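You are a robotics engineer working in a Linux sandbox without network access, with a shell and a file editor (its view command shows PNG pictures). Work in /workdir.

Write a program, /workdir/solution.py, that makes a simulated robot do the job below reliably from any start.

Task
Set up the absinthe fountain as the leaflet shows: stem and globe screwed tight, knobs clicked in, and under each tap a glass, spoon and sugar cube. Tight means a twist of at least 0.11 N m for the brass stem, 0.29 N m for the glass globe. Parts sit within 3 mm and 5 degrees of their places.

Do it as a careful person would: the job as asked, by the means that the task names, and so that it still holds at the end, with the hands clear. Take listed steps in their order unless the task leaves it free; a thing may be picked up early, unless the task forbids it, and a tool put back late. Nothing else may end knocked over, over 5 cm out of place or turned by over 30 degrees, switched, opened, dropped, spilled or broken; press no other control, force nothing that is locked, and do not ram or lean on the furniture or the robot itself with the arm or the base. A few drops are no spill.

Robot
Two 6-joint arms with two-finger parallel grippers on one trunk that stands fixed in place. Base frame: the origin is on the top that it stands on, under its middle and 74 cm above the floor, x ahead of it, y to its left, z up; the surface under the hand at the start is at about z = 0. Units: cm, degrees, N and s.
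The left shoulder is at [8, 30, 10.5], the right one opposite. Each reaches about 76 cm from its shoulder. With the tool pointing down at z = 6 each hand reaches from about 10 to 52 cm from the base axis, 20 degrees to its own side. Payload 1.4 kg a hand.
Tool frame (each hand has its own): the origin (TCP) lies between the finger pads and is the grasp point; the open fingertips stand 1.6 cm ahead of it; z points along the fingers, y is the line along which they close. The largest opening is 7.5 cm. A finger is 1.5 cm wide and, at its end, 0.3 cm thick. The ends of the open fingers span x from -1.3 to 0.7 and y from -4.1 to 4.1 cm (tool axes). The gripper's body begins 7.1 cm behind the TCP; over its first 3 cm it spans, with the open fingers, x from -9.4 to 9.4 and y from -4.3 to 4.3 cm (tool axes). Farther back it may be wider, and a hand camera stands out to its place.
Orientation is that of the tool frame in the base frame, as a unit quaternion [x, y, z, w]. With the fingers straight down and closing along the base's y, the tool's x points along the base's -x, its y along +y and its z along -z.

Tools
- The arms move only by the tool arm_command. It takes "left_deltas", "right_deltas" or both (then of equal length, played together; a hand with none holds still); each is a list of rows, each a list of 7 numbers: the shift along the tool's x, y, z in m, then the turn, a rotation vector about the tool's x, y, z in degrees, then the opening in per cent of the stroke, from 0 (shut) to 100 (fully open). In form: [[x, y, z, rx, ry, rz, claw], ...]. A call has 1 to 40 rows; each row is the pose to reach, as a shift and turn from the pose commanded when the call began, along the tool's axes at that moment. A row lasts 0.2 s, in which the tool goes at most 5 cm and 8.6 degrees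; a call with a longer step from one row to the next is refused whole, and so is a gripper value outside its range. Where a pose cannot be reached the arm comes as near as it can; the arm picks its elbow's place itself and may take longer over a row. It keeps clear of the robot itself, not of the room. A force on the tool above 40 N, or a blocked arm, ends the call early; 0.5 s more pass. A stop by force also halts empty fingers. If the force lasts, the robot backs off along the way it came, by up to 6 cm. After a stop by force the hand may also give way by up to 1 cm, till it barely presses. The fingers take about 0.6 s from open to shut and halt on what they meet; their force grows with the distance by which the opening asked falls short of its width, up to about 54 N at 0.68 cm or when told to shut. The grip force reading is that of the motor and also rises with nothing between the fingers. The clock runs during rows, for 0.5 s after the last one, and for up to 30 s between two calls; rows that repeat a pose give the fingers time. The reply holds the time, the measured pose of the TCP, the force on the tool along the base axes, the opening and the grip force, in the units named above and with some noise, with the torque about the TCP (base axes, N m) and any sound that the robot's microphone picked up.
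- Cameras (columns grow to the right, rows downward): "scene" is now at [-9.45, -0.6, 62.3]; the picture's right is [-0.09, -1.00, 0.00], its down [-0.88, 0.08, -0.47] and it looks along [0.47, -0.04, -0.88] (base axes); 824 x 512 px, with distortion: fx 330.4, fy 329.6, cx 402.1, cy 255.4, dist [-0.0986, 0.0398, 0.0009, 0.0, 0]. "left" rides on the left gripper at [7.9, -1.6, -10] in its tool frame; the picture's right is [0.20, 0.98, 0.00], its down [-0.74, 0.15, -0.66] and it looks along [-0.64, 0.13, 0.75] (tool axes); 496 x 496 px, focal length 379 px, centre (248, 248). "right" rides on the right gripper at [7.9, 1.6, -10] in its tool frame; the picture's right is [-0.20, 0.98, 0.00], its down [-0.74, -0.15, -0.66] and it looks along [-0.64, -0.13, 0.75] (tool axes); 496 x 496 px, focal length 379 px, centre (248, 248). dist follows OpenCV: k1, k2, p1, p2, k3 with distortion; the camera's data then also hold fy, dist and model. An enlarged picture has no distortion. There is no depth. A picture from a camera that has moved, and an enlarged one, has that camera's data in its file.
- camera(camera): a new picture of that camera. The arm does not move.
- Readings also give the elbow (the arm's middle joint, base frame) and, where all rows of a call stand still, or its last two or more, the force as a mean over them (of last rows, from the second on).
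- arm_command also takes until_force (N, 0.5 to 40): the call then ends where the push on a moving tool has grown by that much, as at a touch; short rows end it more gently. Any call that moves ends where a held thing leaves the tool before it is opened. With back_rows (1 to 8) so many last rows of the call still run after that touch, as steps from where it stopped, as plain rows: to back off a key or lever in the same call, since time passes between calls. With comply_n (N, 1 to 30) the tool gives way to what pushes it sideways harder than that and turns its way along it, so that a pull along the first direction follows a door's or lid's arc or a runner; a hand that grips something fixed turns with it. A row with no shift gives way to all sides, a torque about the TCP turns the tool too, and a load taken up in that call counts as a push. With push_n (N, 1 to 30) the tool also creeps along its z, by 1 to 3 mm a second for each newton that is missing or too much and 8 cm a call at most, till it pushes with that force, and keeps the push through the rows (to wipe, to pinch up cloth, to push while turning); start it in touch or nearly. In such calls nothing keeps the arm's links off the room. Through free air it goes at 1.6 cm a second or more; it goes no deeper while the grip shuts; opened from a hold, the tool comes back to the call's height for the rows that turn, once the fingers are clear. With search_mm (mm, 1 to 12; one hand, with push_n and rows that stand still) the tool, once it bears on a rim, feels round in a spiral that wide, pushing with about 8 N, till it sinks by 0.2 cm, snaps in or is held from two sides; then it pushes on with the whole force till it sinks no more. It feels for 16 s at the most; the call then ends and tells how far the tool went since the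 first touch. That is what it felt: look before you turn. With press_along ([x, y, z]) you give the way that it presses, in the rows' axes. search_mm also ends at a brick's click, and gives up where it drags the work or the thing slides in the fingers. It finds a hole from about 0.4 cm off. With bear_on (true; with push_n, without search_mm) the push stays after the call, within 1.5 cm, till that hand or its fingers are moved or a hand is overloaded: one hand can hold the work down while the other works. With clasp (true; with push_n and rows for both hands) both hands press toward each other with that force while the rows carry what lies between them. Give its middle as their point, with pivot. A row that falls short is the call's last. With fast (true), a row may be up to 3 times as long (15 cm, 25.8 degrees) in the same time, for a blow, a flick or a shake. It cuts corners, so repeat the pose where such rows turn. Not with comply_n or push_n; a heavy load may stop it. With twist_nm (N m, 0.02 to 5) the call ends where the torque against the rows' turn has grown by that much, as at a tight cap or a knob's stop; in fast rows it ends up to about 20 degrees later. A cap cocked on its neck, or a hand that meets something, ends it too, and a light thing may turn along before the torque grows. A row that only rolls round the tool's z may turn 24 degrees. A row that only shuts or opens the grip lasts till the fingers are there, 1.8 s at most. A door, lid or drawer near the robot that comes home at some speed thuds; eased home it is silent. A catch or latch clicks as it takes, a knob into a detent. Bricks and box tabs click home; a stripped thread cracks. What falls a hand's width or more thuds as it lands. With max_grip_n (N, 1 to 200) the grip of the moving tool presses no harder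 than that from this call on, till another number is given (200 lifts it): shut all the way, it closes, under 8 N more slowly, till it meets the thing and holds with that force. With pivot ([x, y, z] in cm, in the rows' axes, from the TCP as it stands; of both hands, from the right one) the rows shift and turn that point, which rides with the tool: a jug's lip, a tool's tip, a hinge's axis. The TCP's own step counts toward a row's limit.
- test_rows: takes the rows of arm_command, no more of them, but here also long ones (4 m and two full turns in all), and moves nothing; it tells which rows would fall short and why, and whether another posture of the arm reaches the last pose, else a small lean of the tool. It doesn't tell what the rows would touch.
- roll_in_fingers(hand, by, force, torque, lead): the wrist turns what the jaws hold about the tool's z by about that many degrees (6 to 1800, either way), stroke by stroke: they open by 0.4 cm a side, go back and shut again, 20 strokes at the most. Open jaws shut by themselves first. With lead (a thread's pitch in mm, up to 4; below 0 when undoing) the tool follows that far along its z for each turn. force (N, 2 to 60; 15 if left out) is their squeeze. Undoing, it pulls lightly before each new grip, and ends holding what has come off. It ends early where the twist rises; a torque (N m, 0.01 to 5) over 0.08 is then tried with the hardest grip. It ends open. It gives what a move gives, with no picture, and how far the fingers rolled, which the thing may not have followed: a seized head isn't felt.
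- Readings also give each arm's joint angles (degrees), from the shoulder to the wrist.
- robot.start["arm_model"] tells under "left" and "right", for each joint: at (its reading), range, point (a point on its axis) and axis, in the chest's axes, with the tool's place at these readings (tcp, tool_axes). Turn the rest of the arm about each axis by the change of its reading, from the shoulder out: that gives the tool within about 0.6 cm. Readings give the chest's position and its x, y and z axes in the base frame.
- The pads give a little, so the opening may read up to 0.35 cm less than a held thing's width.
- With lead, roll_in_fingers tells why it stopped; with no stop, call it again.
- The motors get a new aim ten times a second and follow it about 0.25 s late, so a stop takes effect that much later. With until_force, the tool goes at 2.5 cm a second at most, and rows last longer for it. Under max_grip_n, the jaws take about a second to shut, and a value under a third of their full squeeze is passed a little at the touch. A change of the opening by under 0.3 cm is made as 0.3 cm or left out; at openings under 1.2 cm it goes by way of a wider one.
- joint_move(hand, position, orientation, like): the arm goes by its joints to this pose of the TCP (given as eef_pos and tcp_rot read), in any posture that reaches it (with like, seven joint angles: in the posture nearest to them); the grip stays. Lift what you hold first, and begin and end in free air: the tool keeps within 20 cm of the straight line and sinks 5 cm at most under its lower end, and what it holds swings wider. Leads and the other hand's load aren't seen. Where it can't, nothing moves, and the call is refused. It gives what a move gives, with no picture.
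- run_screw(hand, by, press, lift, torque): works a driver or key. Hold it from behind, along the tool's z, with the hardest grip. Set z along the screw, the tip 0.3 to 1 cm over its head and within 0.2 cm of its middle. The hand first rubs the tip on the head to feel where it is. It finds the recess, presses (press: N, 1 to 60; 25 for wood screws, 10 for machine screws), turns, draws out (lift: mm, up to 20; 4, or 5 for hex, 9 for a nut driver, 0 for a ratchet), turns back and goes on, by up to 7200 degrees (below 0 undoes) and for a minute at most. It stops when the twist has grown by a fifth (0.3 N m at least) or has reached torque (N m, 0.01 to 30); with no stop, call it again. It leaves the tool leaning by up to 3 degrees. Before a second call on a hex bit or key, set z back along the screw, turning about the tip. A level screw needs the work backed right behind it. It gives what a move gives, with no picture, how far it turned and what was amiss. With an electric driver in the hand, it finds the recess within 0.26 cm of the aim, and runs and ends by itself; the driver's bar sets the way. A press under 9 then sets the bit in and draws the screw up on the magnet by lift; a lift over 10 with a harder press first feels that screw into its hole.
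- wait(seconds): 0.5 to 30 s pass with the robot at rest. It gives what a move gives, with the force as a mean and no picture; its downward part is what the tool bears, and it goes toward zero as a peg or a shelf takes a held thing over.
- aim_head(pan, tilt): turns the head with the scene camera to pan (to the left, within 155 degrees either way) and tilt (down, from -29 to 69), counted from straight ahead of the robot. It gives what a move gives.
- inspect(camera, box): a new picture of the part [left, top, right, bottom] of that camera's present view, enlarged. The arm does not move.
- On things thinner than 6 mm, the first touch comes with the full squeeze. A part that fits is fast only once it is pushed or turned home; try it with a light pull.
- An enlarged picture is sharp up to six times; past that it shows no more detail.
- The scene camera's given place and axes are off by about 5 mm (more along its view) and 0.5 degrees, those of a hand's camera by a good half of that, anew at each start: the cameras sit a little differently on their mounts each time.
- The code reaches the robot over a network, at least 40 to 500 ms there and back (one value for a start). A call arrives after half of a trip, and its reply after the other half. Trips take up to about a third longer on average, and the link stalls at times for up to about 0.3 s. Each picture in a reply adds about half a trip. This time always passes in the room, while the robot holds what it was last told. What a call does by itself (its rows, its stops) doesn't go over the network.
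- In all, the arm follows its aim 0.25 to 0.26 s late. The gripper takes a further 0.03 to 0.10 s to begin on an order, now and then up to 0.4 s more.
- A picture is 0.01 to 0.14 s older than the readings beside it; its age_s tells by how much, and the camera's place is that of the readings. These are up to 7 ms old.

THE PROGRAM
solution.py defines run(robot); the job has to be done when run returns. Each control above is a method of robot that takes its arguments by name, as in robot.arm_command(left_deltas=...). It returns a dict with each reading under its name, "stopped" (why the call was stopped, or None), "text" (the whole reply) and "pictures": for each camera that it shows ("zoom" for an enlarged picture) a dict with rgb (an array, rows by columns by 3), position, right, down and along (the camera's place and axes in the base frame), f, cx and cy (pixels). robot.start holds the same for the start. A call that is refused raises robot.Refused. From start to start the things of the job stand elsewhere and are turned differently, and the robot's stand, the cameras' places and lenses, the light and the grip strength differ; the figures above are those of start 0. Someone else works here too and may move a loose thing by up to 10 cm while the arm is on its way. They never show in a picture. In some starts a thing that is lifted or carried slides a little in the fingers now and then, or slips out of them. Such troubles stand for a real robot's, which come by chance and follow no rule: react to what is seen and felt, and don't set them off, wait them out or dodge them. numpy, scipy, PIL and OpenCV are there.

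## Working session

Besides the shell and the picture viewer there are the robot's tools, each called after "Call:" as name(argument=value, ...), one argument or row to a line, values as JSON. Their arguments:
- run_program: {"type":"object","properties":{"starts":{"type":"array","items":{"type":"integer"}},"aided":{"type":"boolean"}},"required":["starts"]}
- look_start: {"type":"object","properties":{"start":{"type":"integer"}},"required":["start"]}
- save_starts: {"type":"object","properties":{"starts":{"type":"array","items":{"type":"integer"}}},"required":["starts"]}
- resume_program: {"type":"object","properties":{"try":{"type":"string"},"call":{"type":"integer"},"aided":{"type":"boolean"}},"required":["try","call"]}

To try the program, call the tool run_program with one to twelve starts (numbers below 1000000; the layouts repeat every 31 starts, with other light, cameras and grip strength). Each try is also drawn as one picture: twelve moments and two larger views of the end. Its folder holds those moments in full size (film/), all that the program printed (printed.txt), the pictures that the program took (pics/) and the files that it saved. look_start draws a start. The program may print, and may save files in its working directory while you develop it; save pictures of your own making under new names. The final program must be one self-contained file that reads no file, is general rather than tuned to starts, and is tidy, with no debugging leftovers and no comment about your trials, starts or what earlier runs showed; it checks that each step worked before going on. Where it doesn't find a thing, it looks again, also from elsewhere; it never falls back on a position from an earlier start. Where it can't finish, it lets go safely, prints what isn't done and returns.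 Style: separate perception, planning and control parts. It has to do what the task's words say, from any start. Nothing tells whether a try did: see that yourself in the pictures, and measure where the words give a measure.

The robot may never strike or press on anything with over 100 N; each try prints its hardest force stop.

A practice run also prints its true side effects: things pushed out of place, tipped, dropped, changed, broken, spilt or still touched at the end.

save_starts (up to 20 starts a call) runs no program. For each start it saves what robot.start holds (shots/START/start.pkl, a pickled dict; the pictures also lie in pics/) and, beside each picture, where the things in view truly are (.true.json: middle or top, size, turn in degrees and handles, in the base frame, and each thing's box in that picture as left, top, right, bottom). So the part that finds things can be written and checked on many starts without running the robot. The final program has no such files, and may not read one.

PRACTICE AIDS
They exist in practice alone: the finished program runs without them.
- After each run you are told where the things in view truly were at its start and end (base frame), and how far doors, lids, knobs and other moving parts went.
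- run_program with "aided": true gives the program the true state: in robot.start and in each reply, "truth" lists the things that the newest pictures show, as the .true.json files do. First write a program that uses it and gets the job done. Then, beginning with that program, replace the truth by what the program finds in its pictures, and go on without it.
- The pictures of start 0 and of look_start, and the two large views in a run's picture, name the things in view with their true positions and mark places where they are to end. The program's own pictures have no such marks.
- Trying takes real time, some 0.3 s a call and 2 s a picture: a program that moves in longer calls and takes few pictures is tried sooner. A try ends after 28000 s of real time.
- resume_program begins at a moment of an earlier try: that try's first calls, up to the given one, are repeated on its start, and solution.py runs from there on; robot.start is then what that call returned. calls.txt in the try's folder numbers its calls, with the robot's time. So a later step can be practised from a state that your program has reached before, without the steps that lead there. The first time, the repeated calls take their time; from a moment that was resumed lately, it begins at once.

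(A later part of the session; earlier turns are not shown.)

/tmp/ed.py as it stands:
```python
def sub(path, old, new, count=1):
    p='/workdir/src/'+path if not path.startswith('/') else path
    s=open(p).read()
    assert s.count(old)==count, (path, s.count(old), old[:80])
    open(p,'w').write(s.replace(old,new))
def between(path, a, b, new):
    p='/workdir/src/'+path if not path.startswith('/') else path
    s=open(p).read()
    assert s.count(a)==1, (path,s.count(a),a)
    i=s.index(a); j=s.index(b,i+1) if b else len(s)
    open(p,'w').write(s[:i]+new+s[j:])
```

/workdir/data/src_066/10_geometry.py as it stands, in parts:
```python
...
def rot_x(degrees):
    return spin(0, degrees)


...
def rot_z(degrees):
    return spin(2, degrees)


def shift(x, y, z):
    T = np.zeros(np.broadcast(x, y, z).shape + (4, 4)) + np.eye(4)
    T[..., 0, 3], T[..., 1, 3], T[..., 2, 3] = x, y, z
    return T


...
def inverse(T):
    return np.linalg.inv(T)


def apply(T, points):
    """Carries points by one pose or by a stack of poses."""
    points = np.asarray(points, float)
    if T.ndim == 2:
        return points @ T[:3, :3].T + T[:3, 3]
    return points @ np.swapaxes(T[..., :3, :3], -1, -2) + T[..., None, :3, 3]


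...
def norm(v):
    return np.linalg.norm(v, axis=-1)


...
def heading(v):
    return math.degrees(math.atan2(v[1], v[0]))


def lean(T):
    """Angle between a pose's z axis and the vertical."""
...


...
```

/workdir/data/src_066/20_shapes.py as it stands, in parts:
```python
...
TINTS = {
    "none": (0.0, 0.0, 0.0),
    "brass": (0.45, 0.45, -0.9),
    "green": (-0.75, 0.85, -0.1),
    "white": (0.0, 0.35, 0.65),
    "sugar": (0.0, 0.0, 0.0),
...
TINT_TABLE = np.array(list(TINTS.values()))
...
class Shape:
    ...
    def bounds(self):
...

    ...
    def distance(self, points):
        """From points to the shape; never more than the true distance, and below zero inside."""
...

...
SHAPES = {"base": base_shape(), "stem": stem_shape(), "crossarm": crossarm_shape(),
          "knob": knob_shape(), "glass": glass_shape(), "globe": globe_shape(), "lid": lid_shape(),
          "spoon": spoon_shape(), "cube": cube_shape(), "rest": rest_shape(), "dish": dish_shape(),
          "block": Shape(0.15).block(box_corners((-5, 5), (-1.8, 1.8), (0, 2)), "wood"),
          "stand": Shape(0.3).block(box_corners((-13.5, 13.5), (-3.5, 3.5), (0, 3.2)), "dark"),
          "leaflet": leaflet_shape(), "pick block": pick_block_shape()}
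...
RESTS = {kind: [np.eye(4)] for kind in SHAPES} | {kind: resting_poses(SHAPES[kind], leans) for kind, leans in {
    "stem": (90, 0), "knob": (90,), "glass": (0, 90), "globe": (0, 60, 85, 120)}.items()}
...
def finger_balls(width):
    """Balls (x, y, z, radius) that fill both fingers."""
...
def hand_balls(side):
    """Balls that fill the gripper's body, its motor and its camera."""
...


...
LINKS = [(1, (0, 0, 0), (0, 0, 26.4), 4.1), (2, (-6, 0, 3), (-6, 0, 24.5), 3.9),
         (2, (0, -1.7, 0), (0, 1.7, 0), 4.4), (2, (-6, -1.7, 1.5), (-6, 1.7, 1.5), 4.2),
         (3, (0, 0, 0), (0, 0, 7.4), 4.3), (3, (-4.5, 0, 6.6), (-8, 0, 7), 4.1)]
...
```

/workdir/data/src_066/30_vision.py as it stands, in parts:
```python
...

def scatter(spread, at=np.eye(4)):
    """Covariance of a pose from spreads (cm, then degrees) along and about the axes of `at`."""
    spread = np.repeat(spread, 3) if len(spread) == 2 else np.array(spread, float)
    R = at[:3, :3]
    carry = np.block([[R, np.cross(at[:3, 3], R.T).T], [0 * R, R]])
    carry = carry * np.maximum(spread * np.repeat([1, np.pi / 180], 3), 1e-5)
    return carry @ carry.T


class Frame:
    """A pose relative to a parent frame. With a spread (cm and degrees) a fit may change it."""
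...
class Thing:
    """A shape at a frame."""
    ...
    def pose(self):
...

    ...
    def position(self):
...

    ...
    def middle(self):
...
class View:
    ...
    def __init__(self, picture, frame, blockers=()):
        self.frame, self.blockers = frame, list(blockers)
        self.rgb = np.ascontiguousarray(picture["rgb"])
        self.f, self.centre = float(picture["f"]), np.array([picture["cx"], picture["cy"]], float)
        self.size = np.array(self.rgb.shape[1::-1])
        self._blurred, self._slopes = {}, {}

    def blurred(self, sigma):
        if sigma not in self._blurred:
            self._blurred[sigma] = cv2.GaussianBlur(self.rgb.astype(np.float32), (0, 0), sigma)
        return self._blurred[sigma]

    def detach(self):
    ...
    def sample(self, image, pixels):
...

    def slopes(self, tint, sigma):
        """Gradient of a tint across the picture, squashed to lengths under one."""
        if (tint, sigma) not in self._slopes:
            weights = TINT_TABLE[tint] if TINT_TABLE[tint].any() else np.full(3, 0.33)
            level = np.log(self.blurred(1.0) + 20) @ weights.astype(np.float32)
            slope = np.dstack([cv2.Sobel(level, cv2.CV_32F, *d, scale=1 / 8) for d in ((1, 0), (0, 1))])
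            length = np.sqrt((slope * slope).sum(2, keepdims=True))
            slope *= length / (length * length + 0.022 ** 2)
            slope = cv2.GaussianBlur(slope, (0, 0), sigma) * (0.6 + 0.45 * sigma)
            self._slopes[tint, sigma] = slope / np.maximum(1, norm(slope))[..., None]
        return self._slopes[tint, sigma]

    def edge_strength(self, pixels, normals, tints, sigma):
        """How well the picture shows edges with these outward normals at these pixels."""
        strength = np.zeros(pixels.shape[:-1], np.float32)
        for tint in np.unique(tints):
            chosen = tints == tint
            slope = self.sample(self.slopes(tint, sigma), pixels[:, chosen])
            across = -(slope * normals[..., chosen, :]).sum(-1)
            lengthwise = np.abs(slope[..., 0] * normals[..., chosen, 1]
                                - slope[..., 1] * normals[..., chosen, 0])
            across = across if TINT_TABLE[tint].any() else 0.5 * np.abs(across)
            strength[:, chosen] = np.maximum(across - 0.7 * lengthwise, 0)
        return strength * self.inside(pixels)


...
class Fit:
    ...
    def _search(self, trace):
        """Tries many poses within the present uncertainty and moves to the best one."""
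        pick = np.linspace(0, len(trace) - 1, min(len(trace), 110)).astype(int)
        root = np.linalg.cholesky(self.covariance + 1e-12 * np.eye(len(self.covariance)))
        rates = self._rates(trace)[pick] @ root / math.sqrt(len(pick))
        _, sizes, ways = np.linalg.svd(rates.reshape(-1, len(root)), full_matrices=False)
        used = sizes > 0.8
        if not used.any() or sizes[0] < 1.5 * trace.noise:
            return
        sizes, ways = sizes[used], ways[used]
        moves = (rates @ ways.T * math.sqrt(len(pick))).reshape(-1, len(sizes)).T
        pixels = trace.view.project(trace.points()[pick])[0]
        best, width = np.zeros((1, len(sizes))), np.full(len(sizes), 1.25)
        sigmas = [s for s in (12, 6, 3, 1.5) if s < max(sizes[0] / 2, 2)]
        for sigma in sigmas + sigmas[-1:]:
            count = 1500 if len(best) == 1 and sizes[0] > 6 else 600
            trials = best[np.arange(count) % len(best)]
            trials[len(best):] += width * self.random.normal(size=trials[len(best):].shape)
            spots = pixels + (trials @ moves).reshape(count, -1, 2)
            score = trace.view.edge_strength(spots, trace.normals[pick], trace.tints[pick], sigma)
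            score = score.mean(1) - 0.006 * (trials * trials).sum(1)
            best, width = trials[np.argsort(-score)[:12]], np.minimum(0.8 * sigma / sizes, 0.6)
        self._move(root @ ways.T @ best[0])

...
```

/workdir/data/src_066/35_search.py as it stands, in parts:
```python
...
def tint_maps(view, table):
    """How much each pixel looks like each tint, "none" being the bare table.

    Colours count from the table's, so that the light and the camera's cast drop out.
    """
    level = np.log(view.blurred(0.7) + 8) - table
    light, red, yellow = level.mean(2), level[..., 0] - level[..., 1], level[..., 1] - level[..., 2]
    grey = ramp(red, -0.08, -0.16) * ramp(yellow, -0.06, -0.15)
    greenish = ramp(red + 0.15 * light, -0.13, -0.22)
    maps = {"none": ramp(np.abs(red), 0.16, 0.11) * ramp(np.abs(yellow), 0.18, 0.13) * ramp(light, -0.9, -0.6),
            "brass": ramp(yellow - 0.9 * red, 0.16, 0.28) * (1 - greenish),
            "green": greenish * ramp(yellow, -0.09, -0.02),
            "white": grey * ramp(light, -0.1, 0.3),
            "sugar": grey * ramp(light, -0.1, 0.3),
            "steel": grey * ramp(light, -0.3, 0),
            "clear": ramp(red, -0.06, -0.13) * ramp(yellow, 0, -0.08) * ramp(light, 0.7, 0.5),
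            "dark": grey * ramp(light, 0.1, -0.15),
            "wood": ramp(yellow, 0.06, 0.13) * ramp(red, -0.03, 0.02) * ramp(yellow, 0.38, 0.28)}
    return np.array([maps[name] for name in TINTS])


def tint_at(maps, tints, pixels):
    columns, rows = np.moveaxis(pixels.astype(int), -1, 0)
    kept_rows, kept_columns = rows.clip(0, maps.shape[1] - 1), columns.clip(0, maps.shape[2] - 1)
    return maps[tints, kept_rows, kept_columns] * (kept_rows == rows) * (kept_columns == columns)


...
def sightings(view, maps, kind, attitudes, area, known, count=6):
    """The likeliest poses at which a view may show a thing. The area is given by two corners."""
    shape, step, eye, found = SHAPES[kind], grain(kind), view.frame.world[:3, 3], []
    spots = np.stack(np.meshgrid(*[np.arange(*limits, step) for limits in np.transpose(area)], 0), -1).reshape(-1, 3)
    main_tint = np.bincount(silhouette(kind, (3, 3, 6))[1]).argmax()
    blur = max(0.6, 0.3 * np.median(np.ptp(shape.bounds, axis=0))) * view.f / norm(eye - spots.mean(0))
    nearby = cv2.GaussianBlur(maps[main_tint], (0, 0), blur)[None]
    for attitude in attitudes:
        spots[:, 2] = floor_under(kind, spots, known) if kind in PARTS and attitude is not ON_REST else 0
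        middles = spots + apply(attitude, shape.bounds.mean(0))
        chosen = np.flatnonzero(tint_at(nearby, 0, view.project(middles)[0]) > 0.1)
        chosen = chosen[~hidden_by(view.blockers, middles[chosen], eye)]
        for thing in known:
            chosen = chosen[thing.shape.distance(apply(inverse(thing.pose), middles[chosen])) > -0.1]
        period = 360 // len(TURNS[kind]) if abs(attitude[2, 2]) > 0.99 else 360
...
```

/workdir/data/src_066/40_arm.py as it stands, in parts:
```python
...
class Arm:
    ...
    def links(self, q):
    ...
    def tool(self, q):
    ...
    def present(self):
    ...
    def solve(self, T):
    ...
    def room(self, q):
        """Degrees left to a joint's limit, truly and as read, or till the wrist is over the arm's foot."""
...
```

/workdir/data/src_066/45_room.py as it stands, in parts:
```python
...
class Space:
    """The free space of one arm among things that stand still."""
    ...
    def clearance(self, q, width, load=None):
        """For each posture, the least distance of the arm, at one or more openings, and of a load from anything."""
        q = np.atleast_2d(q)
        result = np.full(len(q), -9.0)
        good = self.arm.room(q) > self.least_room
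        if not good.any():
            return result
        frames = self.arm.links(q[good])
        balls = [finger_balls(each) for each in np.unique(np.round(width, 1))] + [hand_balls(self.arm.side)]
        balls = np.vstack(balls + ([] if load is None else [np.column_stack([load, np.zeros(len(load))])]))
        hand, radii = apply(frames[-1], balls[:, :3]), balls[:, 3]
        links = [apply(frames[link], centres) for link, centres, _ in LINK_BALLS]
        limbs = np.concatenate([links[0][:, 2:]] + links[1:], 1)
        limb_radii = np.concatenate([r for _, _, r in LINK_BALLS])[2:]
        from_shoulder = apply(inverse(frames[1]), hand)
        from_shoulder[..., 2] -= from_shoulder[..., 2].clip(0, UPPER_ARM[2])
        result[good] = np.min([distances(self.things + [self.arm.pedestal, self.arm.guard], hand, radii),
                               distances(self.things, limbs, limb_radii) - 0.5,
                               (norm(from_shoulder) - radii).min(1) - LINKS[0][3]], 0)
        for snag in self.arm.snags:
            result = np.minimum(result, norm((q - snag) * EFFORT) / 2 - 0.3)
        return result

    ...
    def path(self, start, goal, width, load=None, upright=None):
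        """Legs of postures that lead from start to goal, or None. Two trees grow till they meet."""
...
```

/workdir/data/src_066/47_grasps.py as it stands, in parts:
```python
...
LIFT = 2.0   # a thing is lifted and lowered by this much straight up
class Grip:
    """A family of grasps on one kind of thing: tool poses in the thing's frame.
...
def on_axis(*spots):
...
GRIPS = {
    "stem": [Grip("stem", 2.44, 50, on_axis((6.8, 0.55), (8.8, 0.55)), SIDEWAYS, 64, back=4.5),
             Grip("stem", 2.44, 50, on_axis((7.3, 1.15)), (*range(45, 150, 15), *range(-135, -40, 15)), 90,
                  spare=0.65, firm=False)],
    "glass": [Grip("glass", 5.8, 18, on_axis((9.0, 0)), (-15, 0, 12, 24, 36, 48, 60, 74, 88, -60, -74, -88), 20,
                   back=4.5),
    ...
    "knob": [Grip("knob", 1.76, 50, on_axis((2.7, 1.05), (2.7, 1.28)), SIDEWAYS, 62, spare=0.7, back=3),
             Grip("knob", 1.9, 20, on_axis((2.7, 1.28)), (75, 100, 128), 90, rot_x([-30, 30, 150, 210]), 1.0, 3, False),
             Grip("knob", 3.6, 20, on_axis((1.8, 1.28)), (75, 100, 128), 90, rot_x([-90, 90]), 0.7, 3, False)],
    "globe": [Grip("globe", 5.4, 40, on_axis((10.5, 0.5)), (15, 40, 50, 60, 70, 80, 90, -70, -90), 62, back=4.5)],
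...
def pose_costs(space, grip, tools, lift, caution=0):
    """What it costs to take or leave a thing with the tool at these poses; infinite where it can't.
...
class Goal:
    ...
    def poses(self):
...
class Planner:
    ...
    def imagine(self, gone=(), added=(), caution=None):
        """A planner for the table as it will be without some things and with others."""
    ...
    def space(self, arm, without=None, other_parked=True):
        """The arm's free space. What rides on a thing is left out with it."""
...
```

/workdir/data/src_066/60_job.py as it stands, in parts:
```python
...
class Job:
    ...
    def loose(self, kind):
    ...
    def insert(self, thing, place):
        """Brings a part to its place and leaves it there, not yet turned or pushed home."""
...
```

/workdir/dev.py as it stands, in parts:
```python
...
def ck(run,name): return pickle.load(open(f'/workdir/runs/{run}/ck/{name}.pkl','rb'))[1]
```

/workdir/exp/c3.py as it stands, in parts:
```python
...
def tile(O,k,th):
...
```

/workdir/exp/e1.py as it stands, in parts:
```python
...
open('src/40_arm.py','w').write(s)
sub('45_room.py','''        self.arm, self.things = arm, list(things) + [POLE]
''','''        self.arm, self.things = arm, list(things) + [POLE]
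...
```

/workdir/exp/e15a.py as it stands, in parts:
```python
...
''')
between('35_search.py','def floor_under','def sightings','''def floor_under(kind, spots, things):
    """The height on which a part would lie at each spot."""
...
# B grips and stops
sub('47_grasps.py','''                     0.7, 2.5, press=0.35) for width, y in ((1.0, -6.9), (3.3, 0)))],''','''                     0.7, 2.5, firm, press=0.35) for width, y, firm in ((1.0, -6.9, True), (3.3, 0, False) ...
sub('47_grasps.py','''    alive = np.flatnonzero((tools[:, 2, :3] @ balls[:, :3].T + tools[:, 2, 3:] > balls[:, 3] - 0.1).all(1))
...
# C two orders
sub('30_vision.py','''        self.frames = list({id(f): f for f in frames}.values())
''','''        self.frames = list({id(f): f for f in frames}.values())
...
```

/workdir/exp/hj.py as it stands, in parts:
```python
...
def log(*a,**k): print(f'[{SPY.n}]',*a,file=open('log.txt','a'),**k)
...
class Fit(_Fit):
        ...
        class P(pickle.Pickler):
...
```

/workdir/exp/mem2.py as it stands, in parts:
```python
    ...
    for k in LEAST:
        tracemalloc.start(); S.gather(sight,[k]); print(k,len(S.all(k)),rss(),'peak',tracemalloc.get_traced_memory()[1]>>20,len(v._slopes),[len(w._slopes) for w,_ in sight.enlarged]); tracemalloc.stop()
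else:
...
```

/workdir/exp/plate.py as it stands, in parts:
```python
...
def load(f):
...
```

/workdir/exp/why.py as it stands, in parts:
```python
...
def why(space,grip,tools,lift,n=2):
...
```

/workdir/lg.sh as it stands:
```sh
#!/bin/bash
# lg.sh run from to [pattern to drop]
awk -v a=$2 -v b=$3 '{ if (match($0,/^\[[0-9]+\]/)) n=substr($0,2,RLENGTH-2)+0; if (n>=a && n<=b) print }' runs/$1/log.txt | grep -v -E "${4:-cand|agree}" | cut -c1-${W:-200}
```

```bash
cd /workdir && cat chk.py; cat > exp/fe.py <<'E'
from dev import *
T="""108 31.8 -10.1 -90 g 31.9 -0.3 s 29.5 -0.2 c 31.7 -19.9 g 31.7 -19.8 s 29.3 -19.9 c 31.7 -0.3 k 31.9 -2.6 k 31.8 -17.6
109 24.5 -9.4 -21 g 33.7 -12.9 s 16.2 -3.7 c 15.3 -5.9 g 15.3 -5.9 s 34.5 -10.5 c 33.5 -12.8 k 31.5 -12.2 k 17.6 -6.6
110 33.0 -30.7 -91 g 33.0 -21.0 s 30.5 -40.5 c 33.2 -20.9 g 32.9 -40.4 s 30.6 -20.7 c 32.9 -40.4 k 33.2 -23.2 k 32.8 -38.2
111 26.6 -1.4 -88 g 27.0 -11.2 s 24.6 -11.2 c 26.9 -11.2 g 26.3 8.4 s 23.8 8.3 c 26.3 8.3 k 26.3 6.1 k 27.0 -8.9
112 32.6 -16.2 -96 g 33.5 -6.5 s 34.0 -26.0 c 33.6 -6.4 g 31.6 -25.8 s 36.0 -6.6 c 31.6 -25.9 k 33.3 -8.7 k 31.8 -23.7
113 23.0 -0.3 96 g 24.0 -10.1 s 21.7 -10.2 c 22.0 9.5 g 22.1 9.5 s 19.5 9.2 c 23.9 -10.0 k 23.9 -7.7 k 22.1 7.2
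114 27.8 -17.7 -118 g 23.3 -26.4 s 25.4 -27.5 c 32.4 -9.0 g 32.4 -9.1 s 34.5 -10.3 c 23.2 -26.3 k 24.3 -24.3 k 31.4 -11.1
115 32.1 -3.6 -88 g 32.3 -13.4 s 29.9 -13.4 c 31.7 6.1 g 31.7 6.1 s 29.3 6.2 c 32.2 -13.4 k 32.0 3.9 k 32.0 -11.1"""
A=collections.defaultdict(list)
for l in T.split('\n'):
    w=l.split(); run='067_start'+w[0]; b=np.array(w[1:3],float)
    f=sorted(x for x in glob.glob(f'runs/{run}/ck/*.pkl'))[-1]; J=pickle.load(open(f,'rb'))[1]
    tr=[(w[i],np.array(w[i+1:i+3],float)) for i in range(4,len(w),3)]
    est=[];tru=[];ks=[];nom=[]
    for p in J.places:
        if p.kind in('glass','spoon','cube','knob'):
            m=p.thing.middle[:2]-J.base.position[:2]; t=min((x for k,x in tr if k==p.kind[0]),key=lambda x:norm(x-b-m))-b
            est.append(m);tru.append(t);ks.append(p.kind[0]); nom.append(apply(J.base.pose@p.pose,SHAPES[p.kind].bounds.mean(0))[:2]-J.base.position[:2])
    est,tru,nom=map(np.array,(est,tru,nom)); a=np.arctan2(np.cross(est,tru).sum(),(est*tru).sum()); R=rot_z(np.degrees(a))[:2,:2]
    print(w[0],'yaw est %.1f'%(heading(J.base.pose[:3,0])+np.degrees(a)),w[3],' '.join(f"{k} {norm(e-n):.2f}|{norm(t-R@n):.2f}" for k,e,t,n in zip(ks,est,tru,nom)))
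    for k,e,t,n in zip(ks,est,tru,nom): A[k].append([*(t-R@e),*(e-n)])
for k,v in A.items(): print(k,'true-est mean',np.mean(v,0)[:2],'sd',np.std(v,0)[:2],' est-nom mean',np.mean(v,0)[2:],'sd',np.std(v,0)[2:])
E
./py exp/fe.py 2>&1 | grep -v -i "warn\|np.cross"
```

```text
"""chk.py: lines 'start bx by yaw  g x y  s x y  c x y ...' -> errors from the places"""
import sys,numpy as np
for line in sys.stdin:
    w=line.split()
    if not w: continue
    b=np.array(w[1:3],float); a=np.radians(float(w[3])); u=np.array([np.cos(a),np.sin(a)]); v=np.array([-u[1],u[0]]); out=[]
    for k,x,y in zip(w[4::3],w[5::3],w[6::3]):
        d=np.array([float(x),float(y)])-b; l=np.array([d@u,d@v]); t=np.array([{'k':7.5}.get(k,9.8),2.38*(k=='s')])*np.sign(l); e=l-t
        out.append(f'{k}{"+-"[int(l[0]<0)]} {np.hypot(*e):.2f}({e[0]:+.2f},{e[1]:+.2f})')
    print(w[0],*sorted(out))
108 yaw est 89.8 -90 g 0.19|0.12 g 0.05|0.07 s 0.02|0.09 s 0.11|0.10 c 0.07|0.06 c 0.19|0.13 k 0.05|0.03 k 0.03|0.08
109 yaw est 159.1 -21 g 0.11|0.04 g 0.06|0.05 s 0.06|0.19 s 0.08|0.02 c 0.14|0.19 c 0.09|0.05 k 0.11|0.10 k 0.14|0.20
110 yaw est 89.3 -91 g 0.10|0.10 g 0.18|0.16 s 0.11|0.03 s 0.11|0.23 c 0.04|0.10 c 0.06|0.08 k 0.17|0.11 k 0.07|0.11
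111 yaw est 91.9 -88 g 0.12|0.08 g 0.02|0.02 s 0.05|0.09 s 0.10|0.11 c 0.14|0.02 c 0.12|0.10 k 0.02|0.16 k 0.21|0.05
112 yaw est 84.6 -96 g 0.21|0.18 g 0.07|0.06 s 0.08|0.19 s 0.09|0.13 c 0.05|0.10 c 0.09|0.09 k 0.09|0.10 k 0.03|0.04
113 yaw est 95.9 96 g 0.07|0.05 g 0.12|0.13 s 0.08|0.12 s 0.05|0.11 c 0.06|0.09 c 0.07|0.06 k 0.15|0.18 k 0.15|0.11
114 yaw est 62.1 -118 g 0.06|0.09 g 0.09|0.07 s 0.02|0.09 s 0.09|0.15 c 0.09|0.06 c 0.03|0.04 k 0.10|0.03 k 0.03|0.10
115 yaw est 91.4 -88 g 0.04|0.03 g 0.18|0.20 s 0.09|0.08 s 0.11|0.20 c 0.07|0.13 c 0.16|0.20 k 0.27|0.28 k 0.14|0.08
g true-est mean [0.01 0.01] sd [0.05 0.04]  est-nom mean [-0.01 -0.  ] sd [0.09 0.08]
s true-est mean [-0.02  0.03] sd [0.06 0.06]  est-nom mean [0.   0.01] sd [0.06 0.06]
c true-est mean [0.   0.01] sd [0.04 0.05]  est-nom mean [-0.04  0.02] sd [0.07 0.05]
k true-est mean [0.04 0.01] sd [0.06 0.04]  est-nom mean [-0.03  0.01] sd [0.12 0.04]
```

```bash
cd /workdir && W=190 ./lg.sh 067_start111 50 82 | head -60; sed -n 55,68p runs/067_start111/calls.txt; ls runs/067_start111/fits | sed -n 1,40p | tr '\n' ' '
```

```text
[50] park left
[50] take knob[ 14.9 -28.8   0.9] right tilt 54 at [-1.   0.2  3.5]
[50] reach knob[ 14.9 -28.8   0.9] right tilt 54 at [-1.   0.2  3.5] 
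[55]    fit 0.9s knob 0.77/0.80 mv 0.36,0.6; tool [-0.25 -0.04 -0.17  0.13 -0.44  0.31]
[62] stopped: stopped in row 1 (right hand): the force on the tool passed its limit at 40 N (the readings are from after the stop); the commanded pose is now the measured one
[62]   ^ at fill>stage>bring>take>shut_on>grip>_rows>rows
[62] SETBACK the right arm met something
[62] let_go right
[67]    fit 0.3s base 0.77 mv 0.01,0.0;
[67]
        REVIEW
[67] == PLACE stem cpu 106
[71] park left
[71] take stem[ 12.7 -10.3   1.5] right tilt 70 at [-0.5  0.   7. ]
[71] reach stem[ 12.7 -10.3   1.5] right tilt 70 at [-0.5  0.   7. ] 
[74]    fit 0.4s stem 0.84/0.83 mv 0.02,0.1; tool [-0.3  -0.01  0.02  0.   -0.43  0.03]
[80]    width 2.44
55 295.3 s camera
56 298.4 s arm_command
57 300.4 s arm_command
58 301.7 s arm_command
59 303.0 s arm_command
60 304.4 s arm_command
61 305.7 s arm_command
62 307.4 s arm_command
63 309.4 s arm_command
64 311.8 s arm_command
65 313.8 s aim_head
66 314.3 s camera
67 315.0 s inspect
68 345.4 s inspect
0010.jpg 0023.jpg 0037.jpg 0039.jpg 0042.jpg 0044.jpg 0046.jpg 0055.jpg 0067.jpg 0074.jpg 0084.jpg 0087.jpg 0094.jpg 0103.jpg 0174.jpg 0181.jpg 0190.jpg 0193.jpg 0197.jpg 0205.jpg 0207.jpg 0212.jpg 0214.jpg 0217.jpg 0219.jpg 0221.jpg 0228.jpg 0236.jpg 0241.jpg 0245.jpg 0250.jpg 0252.jpg 0257.jpg 0267.jpg 0272.jpg 0279.jpg 0286.jpg 0288.jpg 0293.jpg 0303.jpg 
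```

View /workdir/runs/067_start111/fits/0055.jpg

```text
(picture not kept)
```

```bash
cd /workdir && cat > exp/s5.py <<'E'
from dev import *
f=open('runs/067_start111/moves.pkl','rb')
J=ck('067_start111','0062x'); arm=J.rig.arms[1]
while True:
    try: n,name,held,_,q0,ps,q1,F=pickle.load(f)
    except EOFError: break
    if 50<=n<=64: print(n,name,'aim',ps[-1].round(1),arm.tool(ps[-1])[:3,3],'got',q1.round(1),arm.tool(q1)[:3,3],F)
print(arm.q,arm.present()[:3,3],arm.width,arm.error)
print(J.planner.space(arm).clearance(arm.q,3.2), Space(arm,[]).clearance(arm.q,3.2))
T=arm.present(); b=finger_balls(3.2); print((apply(T,b[:,:3])[:,2]-b[:,3]).min()); b=hand_balls(-1); print((apply(T,b[:,:3])[:,2]-b[:,3]).min())
for w in (0,1.8,3.2,7.5):
    b=np.vstack([finger_balls(w)]); print(w,(arm.guard.shape.distance(apply(inverse(arm.foot)@T,b[:,:3]))-b[:,3]).min())
b=hand_balls(-1);print((arm.guard.shape.distance(apply(inverse(arm.foot)@T,b[:,:3]))-b[:,3]))
E
./py exp/s5.py; ls runs/067_start111/pics | sed -n 20,50p | tr '\n' ' '
```

```text
51 right aim [ 16.   17.9 122.2  77.3   5.6   9.2] [ 18.17 -27.47   4.25] got [ 16.5  17.2 122.   77.5   5.8   9.7] [ 18.24 -27.34   4.44] [-0.4, 0.6, 0.8]
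56 right aim [ 14.7  17.6 126.1  73.7   6.1   8.5] [ 17.2  -28.22   3.05] got [ 14.6  17.9 125.8  74.2   6.    8.7] [ 17.17 -28.2    3.16] [2.1, 1.7, -0.8]
57 right aim [ 14.3  17.9 129.3  70.2   6.3   8.2] [ 16.36 -28.6    1.87] got [ 14.3  17.7 128.4  71.4   6.    8.4] [ 16.51 -28.45   2.28] [5.3, 0.7, 4.0]
58 right aim [ 14.3  17.9 129.3  70.2   6.3   8.2] [ 16.36 -28.6    1.87] got [ 14.3  17.4 128.7  71.2   5.9   8. ] [ 16.49 -28.48   2.26] [7.9, 1.5, 8.6]
59 right aim [ 14.3  17.9 129.3  70.2   6.3   8.2] [ 16.36 -28.6    1.87] got [ 14.2  17.5 128.9  71.2   6.    8.1] [ 16.33 -28.55   2.25] [8.6, 3.0, 11.6]
60 right aim [ 14.3  17.9 129.3  70.2   6.3   8.2] [ 16.36 -28.6    1.87] got [ 14.3  17.5 128.9  71.2   6.1   8.1] [ 16.33 -28.53   2.24] [9.9, 3.1, 13.3]
61 right aim [ 14.3  17.9 129.3  70.2   6.3   8.2] [ 16.36 -28.6    1.87] got [ 14.1  17.6 128.9  71.2   6.    8.1] [ 16.34 -28.57   2.22] [9.5, 3.9, 17.0]
63 right aim [ 14.3  17.4 129.5  71.6   4.9   8.3] [ 15.83 -28.3    2.34] got [ 14.4  17.3 129.5  71.7   5.4   8.6] [ 15.84 -28.4    2.4 ] [1.4, -0.3, 1.5]
64 right aim [ 15.1  17.2 122.1  79.3   4.9   9.2] [ 17.75 -27.59   4.97] got [ 14.8  17.3 122.8  78.1   5.1   8.8] [ 17.72 -27.74   4.57] [0.6, -0.3, -0.9]
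[ 14.3   17.43 129.5   71.57   4.88   8.33] [ 15.83 -28.3    2.34] 1.65 [ 0.26  0.46 -0.03  0.49  0.37 -0.   -0.02 -0.09  0.53  0.87  0.58 -2.6 ]
[-0.3] [-0.3]
0.5915436083760532
1.0268760722797887
0 3.3610799304396
1.8 3.195139122644611
3.2 3.0660740499151755
7.5 2.669659897960482
[13.79 13.54 13.56 13.32 11.73 11.49 11.51 11.26  9.67  9.43  9.46  9.19  7.61  7.38  7.41  7.13 11.03 12.87 14.71 16.25 14.9  10.16  8.35  6.57  2.34]
016_zoom.png 017_zoom.json 017_zoom.png 019_zoom.json 019_zoom.png 021_zoom.json 021_zoom.png 023_zoom.json 023_zoom.png 024_zoom.json 024_zoom.png 026_zoom.json 026_zoom.png 028_zoom.json 028_zoom.png 030_zoom.json 030_zoom.png 032_zoom.json 032_zoom.png 034_zoom.json 034_zoom.png 037_scene.json 037_scene.png 038_zoom.json 038_zoom.png 041_scene.json 041_scene.png 042_zoom.json 042_zoom.png 045_scene.json 045_scene.png 
```

```bash
cd /workdir && cat > exp/s5.py <<'E'
from dev import *
J=ck('067_start111','0062x'); arm=J.rig.arms[1]; arm.snags=[]
for q in ([14.3,17.9,129.3,70.2,6.3,8.2],[14.3,17.7,128.4,71.4,6.,8.4],[14.1,17.6,128.9,71.2,6.,8.1],[14.6,17.9,125.8,74.2,6.,8.7],[14.3,17.43,129.5,71.57,4.88,8.33]):
    q=np.array(q); fr=arm.links(q); b=hand_balls(-1); p=apply(inverse(fr[1])@fr[-1],b[:,:3]); d=p.copy(); d[:,2]-=d[:,2].clip(0,26.4); g=norm(d)-b[:,3]-4.1
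    T=fr[-1]; fb=finger_balls(3.2)
    print(q,'self %.2f'%g.min(),p[g.argmin()],'space',Space(arm,[]).clearance(q,3.2),'fingers over table %.2f'%(apply(T,fb[:,:3])[:,2]-fb[:,3]).min(),'body %.2f'%(apply(T,b[:,:3])[:,2]-b[:,3]).min())
# least self gaps reached in earlier runs without a stop
rows=[]
for run in sorted(glob.glob('runs/06[0-7]_start*')):
    try: f=open(run+'/moves.pkl','rb')
    except: continue
    while True:
        try: n,name,held,_,q0,ps,q1,F=pickle.load(f)
        except Exception: break
        a=J.rig.arms[name=='right']; fr=a.links(q1); b=hand_balls(a.side); p=apply(inverse(fr[1])@fr[-1],b[:,:3]); d=p.copy(); d[:,2]-=d[:,2].clip(0,26.4); g=norm(d)-b[:,3]-4.1
        if g.min()<2.2: rows.append((g.min(),run[5:],n,p[g.argmin()].round(1),F))
seen=set()
for r in sorted(rows,key=lambda r:r[0]):
    if (r[1],r[2]//12) not in seen: seen.add((r[1],r[2]//12)); print('%.2f'%r[0],*r[1:])
E
./py exp/s5.py | head -40
```

```text
[ 14.3  17.9 129.3  70.2   6.3   8.2] self 0.47 [6.4  2.99 7.43] space [0.07] fingers over table 0.07 body 0.70
[ 14.3  17.7 128.4  71.4   6.    8.4] self 0.63 [6.54 3.07 7.88] space [0.48] fingers over table 0.48 body 1.10
[ 14.1  17.6 128.9  71.2   6.    8.1] self 0.46 [6.39 3.   7.78] space [0.44] fingers over table 0.44 body 1.01
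[ 14.6  17.9 125.8  74.2   6.    8.7] self 1.06 [6.98 3.13 8.97] space [1.06] fingers over table 1.37 body 1.90
[ 14.3   17.43 129.5   71.57   4.88   8.33] self 0.34 [6.18 3.16 7.87] space [0.34] fingers over table 0.59 body 1.03
0.10 067_start111 528 [5.7 3.5 7.8] [-0.1, -0.7, -0.9]
0.31 067_start111 527 [5.9 3.5 7.3] [4.9, 1.9, 9.6]
0.34 067_start111 63 [6.2 3.2 7.9] [1.4, -0.3, 1.5]
0.45 067_start111 59 [6.4 3.  7.8] [8.6, 3.0, 11.6]
1.09 061_start100 61 [ 6.4 -4.2 -0.8] [-0.2, -0.2, 1.0]
1.57 066_start134 588 [ 7.5 -3.2  0. ] [0.7, 0.8, -0.1]
1.63 061_start100 58 [ 6.8 -4.6  0.9] [0.6, -0.4, 0.3]
1.64 061_start103 616 [ 7.4 -3.4 -1.3] [0.5, -0.8, 0.8]
1.88 067_start112 87 [ 7.5  2.  -0.2] [0.4, -0.9, -2.2]
1.99 067_start112 70 [ 7.5  1.5 -1.9] [0.5, -0.1, -1.0]
2.00 062_start101 1617 [7.2 4.8 9.1] [0.8, -0.1, 0.2]
2.00 067_start112 72 [ 7.5  1.5 -1.8] [-0.5, -0.3, 0.2]
2.07 066_start131 66 [ 7.6 -4.  -0.8] [-0.2, -0.3, -3.5]
2.10 062_start101 1278 [7.2 4.9 8.6] [1.2, 0.1, 0.6]
```

```bash
cd /workdir && cp -r src data/src_067 && cat > /tmp/e.py <<'E'
import sys; sys.path.insert(0,'exp'); from ed import *
sub('45_room.py',"(norm(from_shoulder) - radii).min(1) - LINKS[0][3]], 0)","(norm(from_shoulder) - radii).min(1) - LINKS[0][3] - 0.9], 0)")
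E
python /tmp/e.py; cat > exp/s6.py <<'E'
from dev import *
for run,name in (('067_start111','0062x'),('067_start111','0512')):
    J=ck(run,name); P=J.planner
    for a in P.arms: a.snags=[];a.mishaps=[]
    for th in J.loose('knob'):
        for c in (1,0,-1):
            Q=P.imagine(caution=c); t0=time.time()
            best=[(a.name,gi,float(pose_costs(Q.space(a,th),g,th.pose@g.poses,LIFT,c).min())) for a in P.arms for gi,g in enumerate(GRIPS['knob'])]
            print(th.middle,c,[b for b in best if b[2]<99])
E
./py exp/s6.py
```

```text
[ 14.76 -29.11   0.87] 1 []
[ 14.76 -29.11   0.87] 0 []
[ 14.76 -29.11   0.87] -1 []
[ 44.33 -31.78   0.87] 1 [('right', 0, 1.6795037807860642), ('right', 1, 1.7010327280700177), ('right', 2, 1.7278538209062657)]
[ 44.33 -31.78   0.87] 0 [('right', 0, 1.5552490510955173), ('right', 1, 1.5600844261564113), ('right', 2, 1.5874333408824222)]
[ 44.33 -31.78   0.87] -1 [('right', 0, 1.4663816999951171), ('right', 1, 1.461916561535167), ('right', 2, 1.4886217039443042)]
[ 14.76 -29.11   0.87] 1 []
[ 14.76 -29.11   0.87] 0 []
[ 14.76 -29.11   0.87] -1 []
```

```bash
cd /workdir && cat > exp/s6.py <<'E'
from dev import *
from why import why
J=ck('067_start111','0062x'); P=J.planner
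for a in P.arms: a.snags=[];a.mishaps=[]
th=J.loose('knob')[0]; a=P.arms[1]; sp=P.space(a,th); print(th.pose)
for g in GRIPS['knob']: print(g.poses.shape); why(sp,g,th.pose@g.poses,2,3)
# free search: any tool orientation with the pads round the head
rng=np.random.default_rng(0); N=200000
R=Rotation.random(N,random_state=1).as_matrix(); R=R[R[:,2,2]<-0.3]; T=np.tile(np.eye(4),(len(R),1,1)); T[:,:3,:3]=R
c=apply(th.pose,np.array([0,0,2.7])); T[:,:3,3]=c-1.15*R[:,:,2]
level=np.abs(R[:,2,1])<0.25; T=T[level]
g=GRIPS['knob'][1]; sc=np.full(len(T),9.); rm=np.full(len(T),99.)
for back,up in ((0,0),(0,2),(3,0)):
    q=a.solve(shift(0,0,up)@T@shift(0,0,-back)); rm=np.minimum(rm,np.minimum(a.room(q),81-np.abs(q[:,4])))
T=T[rm>2]; q=a.solve(T); fr=a.links(q); b=hand_balls(-1); p=apply(inverse(fr[1])@fr[-1],b[:,:3]); p[...,2]-=p[...,2].clip(0,26.4); selfg=(norm(p)-b[:,3]).min(1)-4.1
cl=sp.clearance(q,3.6); ax=th.pose[:3,2]
skew=np.degrees(np.arcsin(np.abs(T[:,:3,1]@ax)))
for lo,hi in ((0,10),(10,25),(25,40),(40,60),(60,80),(80,90)):
    m=np.flatnonzero((skew>=lo)&(skew<hi)&(cl>-0.05)); 
    if len(m): i=m[selfg[m].argmax()]; print(lo,hi,len(m),'self %.2f cl %.2f skew %.0f'%(selfg[i],cl[i],skew[i]),q[i].round(),'lean %.0f'%lean(T[i]),'ypad z %.2f'%T[i,2,1],'tilt to axis %.0f'%(180-lean(inverse(th.pose)@T[i])))
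E
./py exp/s6.py
```

```text
[[ -0.01  -0.2    0.98  13.  ]
 [ -0.     0.98   0.2  -29.46]
 [ -1.     0.    -0.01   0.89]
 [  0.     0.     0.     1.  ]]
(26, 36, 4, 4)
     right (14, 34) room 12.9 [-0.17 -0.01  1.23  0.63 -0.01] [ 21.  12. 133.  68.  12.  18.] own -0.17 []
     right (13, 34) room 9.8 [-0.2   0.69  1.97  0.93  0.76] [ 19.  20. 129.  71.  11.  18.] own -0.20 []
     right (1, 34) room 13.5 [-0.36 -0.11  1.14  0.53 -0.11] [ 21.  12. 133.  67.  13.  18.] own -0.36 []
(12, 36, 4, 4)
     right (1, 35) room 18.8 [0.04 0.04 0.98 0.34 0.04] [  4. -13. 139.  67.   4.  24.] own 0.04 []
     right (1, 34) room 17.7 [-0.11  1.61  2.55  1.31  1.19] [ 13. -11. 142.  63.  12.  35.] own -0.11 []
     right (1, 33) room 15.6 [-0.36  1.73  2.33  0.98  1.08] [ 22.  -8. 142.  65.  19.  47.] own -0.36 []
(6, 36, 4, 4)
     right (5, 8) room 16.0 [-0.26  0.    0.74  0.11 -0.13] [-50.  11. 143.  64. -18.  23.] own -0.26 []
     right (3, 5) room 16.2 [-0.29 -0.22  0.73  0.2  -0.04] [-49.   8. 144.  64. -18.  24.] own -0.29 []
     right (1, 3) room 15.5 [-0.52  0.12  0.58  0.   -0.22] [-50.  14. 142.  65. -19.  21.] own -0.52 []
10 25 8 self 1.80 cl 0.04 skew 23 [ -1.  21. 128.  71.  -1.  12.] lean 140 ypad z -0.12 tilt to axis 52
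25 40 53 self 2.80 cl -0.05 skew 38 [ -3.   0. 138.  64.   1.  27.] lean 157 ypad z -0.19 tilt to axis 68
40 60 162 self 3.89 cl -0.04 skew 50 [-15.  10. 135.  67.  -5.  26.] lean 147 ypad z -0.17 tilt to axis 65
60 80 159 self 3.96 cl 0.01 skew 68 [-30.  16. 136.  67. -13.  25.] lean 139 ypad z -0.10 tilt to axis 73
80 90 46 self 2.51 cl 0.23 skew 81 [-40.   9. 141.  64. -17.  25.] lean 142 ypad z -0.02 tilt to axis 84
```

```bash
cd /workdir && cat > exp/s7.py <<'E'
from dev import *
from why import why
J=ck('067_start111','0062x'); P=J.planner
for a in P.arms: a.snags=[];a.mishaps=[]
th=J.loose('knob')[0]; a=P.arms[1]
old=GRIPS['knob']
new=[old[0],Grip("knob", 1.9, 20, on_axis((2.7, 1.28),(2.7,1.48)), (75, 100, 128), 90, rot_x([-30, 30, 150, 210]), 1.0, 3, False),
     Grip("knob", 3.6, 20, on_axis((1.8, 1.28),(1.8,1.48)), (75, 100, 128), 90, rot_x([-90, 90]), 0.7, 3, False)]
for g in new: print(g.poses.shape); why(P.space(a,th),g,th.pose@g.poses,2,3)
# map of reach round the foot
rng=np.random.default_rng(1)
for name,gs in (('old',old),('new',new)):
    t0=time.time(); print(name)
    for x in (12,13,14,15,16,17):
        row=''
        for y in (-30,-26,-22,-18):
            n=0
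            for yaw in range(0,360,30):
                k=Thing('knob',Frame(shift(x,y,0)@rot_z(yaw)@RESTS['knob'][0])); Q=P.imagine(list(P.things),[k])
                n+=any(np.isfinite(pose_costs(Q.space(b,k),g,k.pose@g.poses,2,-1)).any() for b in P.arms[::-1] for g in gs)
            row+='%4d'%n
        print(x,row)
    print(time.time()-t0)
E
./py exp/s7.py
```

```text
(26, 36, 4, 4)
     right (14, 34) room 12.9 [-0.17 -0.01  1.23  0.63 -0.01] [ 21.  12. 133.  68.  12.  18.] own -0.17 []
     right (13, 34) room 9.8 [-0.2   0.69  1.97  0.93  0.76] [ 19.  20. 129.  71.  11.  18.] own -0.20 []
     right (1, 34) room 13.5 [-0.36 -0.11  1.14  0.53 -0.11] [ 21.  12. 133.  67.  13.  18.] own -0.36 []
(24, 36, 4, 4)
     right (13, 35) room 18.3 [0.08 0.08 1.13 0.38 0.08] [  4. -12. 140.  65.   4.  24.] own 0.08 []
     right (13, 34) room 17.2 [0.08 1.68 2.57 1.5  1.38] [ 13. -11. 142.  63.  12.  35.] own 0.08 []
     right (1, 35) room 18.8 [0.04 0.04 0.98 0.34 0.04] [  4. -13. 139.  67.   4.  24.] own 0.04 []
(12, 36, 4, 4)
     right (11, 8) room 15.5 [-0.23  0.09  0.78  0.2  -0.04] [-50.  11. 143.  65. -18.  23.] own -0.23 []
     right (5, 8) room 16.0 [-0.26  0.    0.74  0.11 -0.13] [-50.  11. 143.  64. -18.  23.] own -0.26 []
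     right (9, 5) room 15.8 [-0.26 -0.13  0.73  0.29  0.04] [-49.   8. 144.  65. -18.  24.] own -0.26 []
old
12    0   3   5  12
13    2   9  12  12
14    7  10  12  12
15   10  12  12  12
16   11  12  12  12
17   12  12  12  12
4.369431257247925
new
12    0   3   6  12
13    2  10  12  12
14    9  11  12  12
15   11  12  12  12
16   12  12  12  12
17   12  12  12  12
4.437419176101685
```

```bash
cd /workdir && cat exp/ed.py && cat > /tmp/e.py <<'E'
import sys; sys.path.insert(0,'exp'); from ed import *
sub('47_grasps.py','''             Grip("knob", 1.9, 20, on_axis((2.7, 1.28)), (75, 100, 128), 90, rot_x([-30, 30, 150, 210]), 1.0, 3, False),
''','''             Grip("knob", 1.9, 20, on_axis((2.7, 1.28), (2.7, 1.48)), (75, 100, 128), 90, rot_x([-30, 30, 150, 210]),
                  1.0, 3, False),
''')
# memory
sub('30_vision.py','''        self._blurred, self._slopes = {}, {}

    def blurred(self, sigma):
        if sigma not in self._blurred:
            self._blurred[sigma] = cv2.GaussianBlur(self.rgb.astype(np.float32), (0, 0), sigma)
        return self._blurred[sigma]
''','''
    @functools.lru_cache(6)
    def blurred(self, sigma):
        return cv2.GaussianBlur(self.rgb.astype(np.float32), (0, 0), sigma)
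''')
between('30_vision.py','    def slopes(self, tint, sigma):','    def edge_strength','''    @functools.lru_cache(8)
    def slopes(self, tint):
        """Gradient of a tint across the picture, squashed to lengths under one: for each blur, shrunk to suit it."""
        weights = TINT_TABLE[tint] if TINT_TABLE[tint].any() else np.full(3, 0.33)
        level = np.log(self.blurred(1.0) + 20) @ weights.astype(np.float32)
        slope = np.dstack([cv2.Sobel(level, cv2.CV_32F, *d, scale=1 / 8) for d in ((1, 0), (0, 1))])
        length = norm(slope)[..., None]
        slope *= length / (length * length + 0.022 ** 2)
        result = {}
        for sigma in BLURS:
            shrunk = cv2.resize(slope, None, None, BLURS[-1] / sigma, BLURS[-1] / sigma, cv2.INTER_AREA)
            shrunk = cv2.GaussianBlur(shrunk, (0, 0), 1.45) * (0.6 + 0.45 * sigma)
            result[sigma] = shrunk / np.maximum(1, norm(shrunk))[..., None]
        return result

''')
sub('30_vision.py',"slope = self.sample(self.slopes(tint, sigma), pixels[:, chosen])","slope = self.sample(self.slopes(tint)[sigma], pixels[:, chosen] * (BLURS[-1] / sigma))")
sub('30_vision.py',"for s in (12, 6, 3, 1.5) if","for s in BLURS if")
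sub('30_vision.py','''def scatter(spread''','''BLURS = (12, 6, 3, 1.5)   # in pixels: outlines are searched for from coarse to fine


def scatter(spread''')
sub('35_search.py',"    return np.array([maps[name] for name in TINTS])","    return np.array([maps[name] for name in TINTS], np.float16)")
sub('35_search.py',"    return maps[tints, kept_rows, kept_columns] * (kept_rows == rows) * (kept_columns == columns)","    return maps[tints, kept_rows, kept_columns] * ((kept_rows == rows) & (kept_columns == columns)).astype(np.float32)")
sub('35_search.py',"cv2.GaussianBlur(maps[main_tint], (0, 0), blur)","cv2.GaussianBlur(maps[main_tint].astype(np.float32), (0, 0), blur)")
E
python /tmp/e.py; grep -n "def norm" -A3 src/10_geometry.py; sed -i 's/,len(v._slopes),\[len(w._slopes) for w,_ in sight.enlarged\]//' exp/mem2.py; ./py exp/mem2.py see 3; cat src/10_geometry.py | sed -n 5,60p
```

```text
def sub(path, old, new, count=1):
    p='/workdir/src/'+path if not path.startswith('/') else path
    s=open(p).read()
    assert s.count(old)==count, (path, s.count(old), old[:80])
    open(p,'w').write(s.replace(old,new))
def between(path, a, b, new):
    p='/workdir/src/'+path if not path.startswith('/') else path
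    s=open(p).read()
    assert s.count(a)==1, (path,s.count(a),a)
    i=s.index(a); j=s.index(b,i+1) if b else len(s)
    open(p,'w').write(s[:i]+new+s[j:])
73:def norm(v):
74-    return np.linalg.norm(v, axis=-1)
75-
76-
(103, 103)
(117, 147)
leaflet 1 (151, 153) peak 29
stand 0 (162, 162) peak 22
pick block 0 (164, 164) peak 19
dish 1 (165, 164) peak 8
block 1 (165, 165) peak 10
globe 0 (257, 256) peak 115
glass 1 (252, 264) peak 79
stem 1 (258, 265) peak 75
crossarm 0 (258, 265) peak 9
lid 1 (258, 265) peak 43
spoon 2 (275, 275) peak 58
cube 1 (276, 276) peak 111
knob 2 (276, 276) peak 115
cpu 37.102567162
# ------------------------------------------------------------------------------------------------

UP = np.array([0.0, 0.0, 1.0])


def spin(axis, degrees):
    """4x4 turn about coordinate axis 0, 1 or 2; an array of angles gives an array of turns."""
    angle = np.radians(degrees)
    i, j = (axis + 1) % 3, (axis + 2) % 3
    T = np.zeros(np.shape(angle) + (4, 4))
    T[..., axis, axis] = T[..., 3, 3] = 1
    T[..., i, i] = T[..., j, j] = np.cos(angle)
    T[..., j, i] = np.sin(angle)
    T[..., i, j] = -np.sin(angle)
    return T


def rot_x(degrees):
    return spin(0, degrees)


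def rot_y(degrees):
    return spin(1, degrees)


def rot_z(degrees):
    return spin(2, degrees)


def shift(x, y, z):
    T = np.zeros(np.broadcast(x, y, z).shape + (4, 4)) + np.eye(4)
    T[..., 0, 3], T[..., 1, 3], T[..., 2, 3] = x, y, z
    return T


def pose_of(rotation, position):
    T = np.eye(4)
    T[:3, :3], T[:3, 3] = rotation, position
    return T


def inverse(T):
    return np.linalg.inv(T)


def apply(T, points):
    """Carries points by one pose or by a stack of poses."""
    points = np.asarray(points, float)
    if T.ndim == 2:
        return points @ T[:3, :3].T + T[:3, 3]
    return points @ np.swapaxes(T[..., :3, :3], -1, -2) + T[..., None, :3, 3]


def from_twist(twist):
    """Pose from a shift and a rotation vector in radians."""
    return pose_of(cv2.Rodrigues(np.array(twist[3:], float))[0], twist[:3])
```

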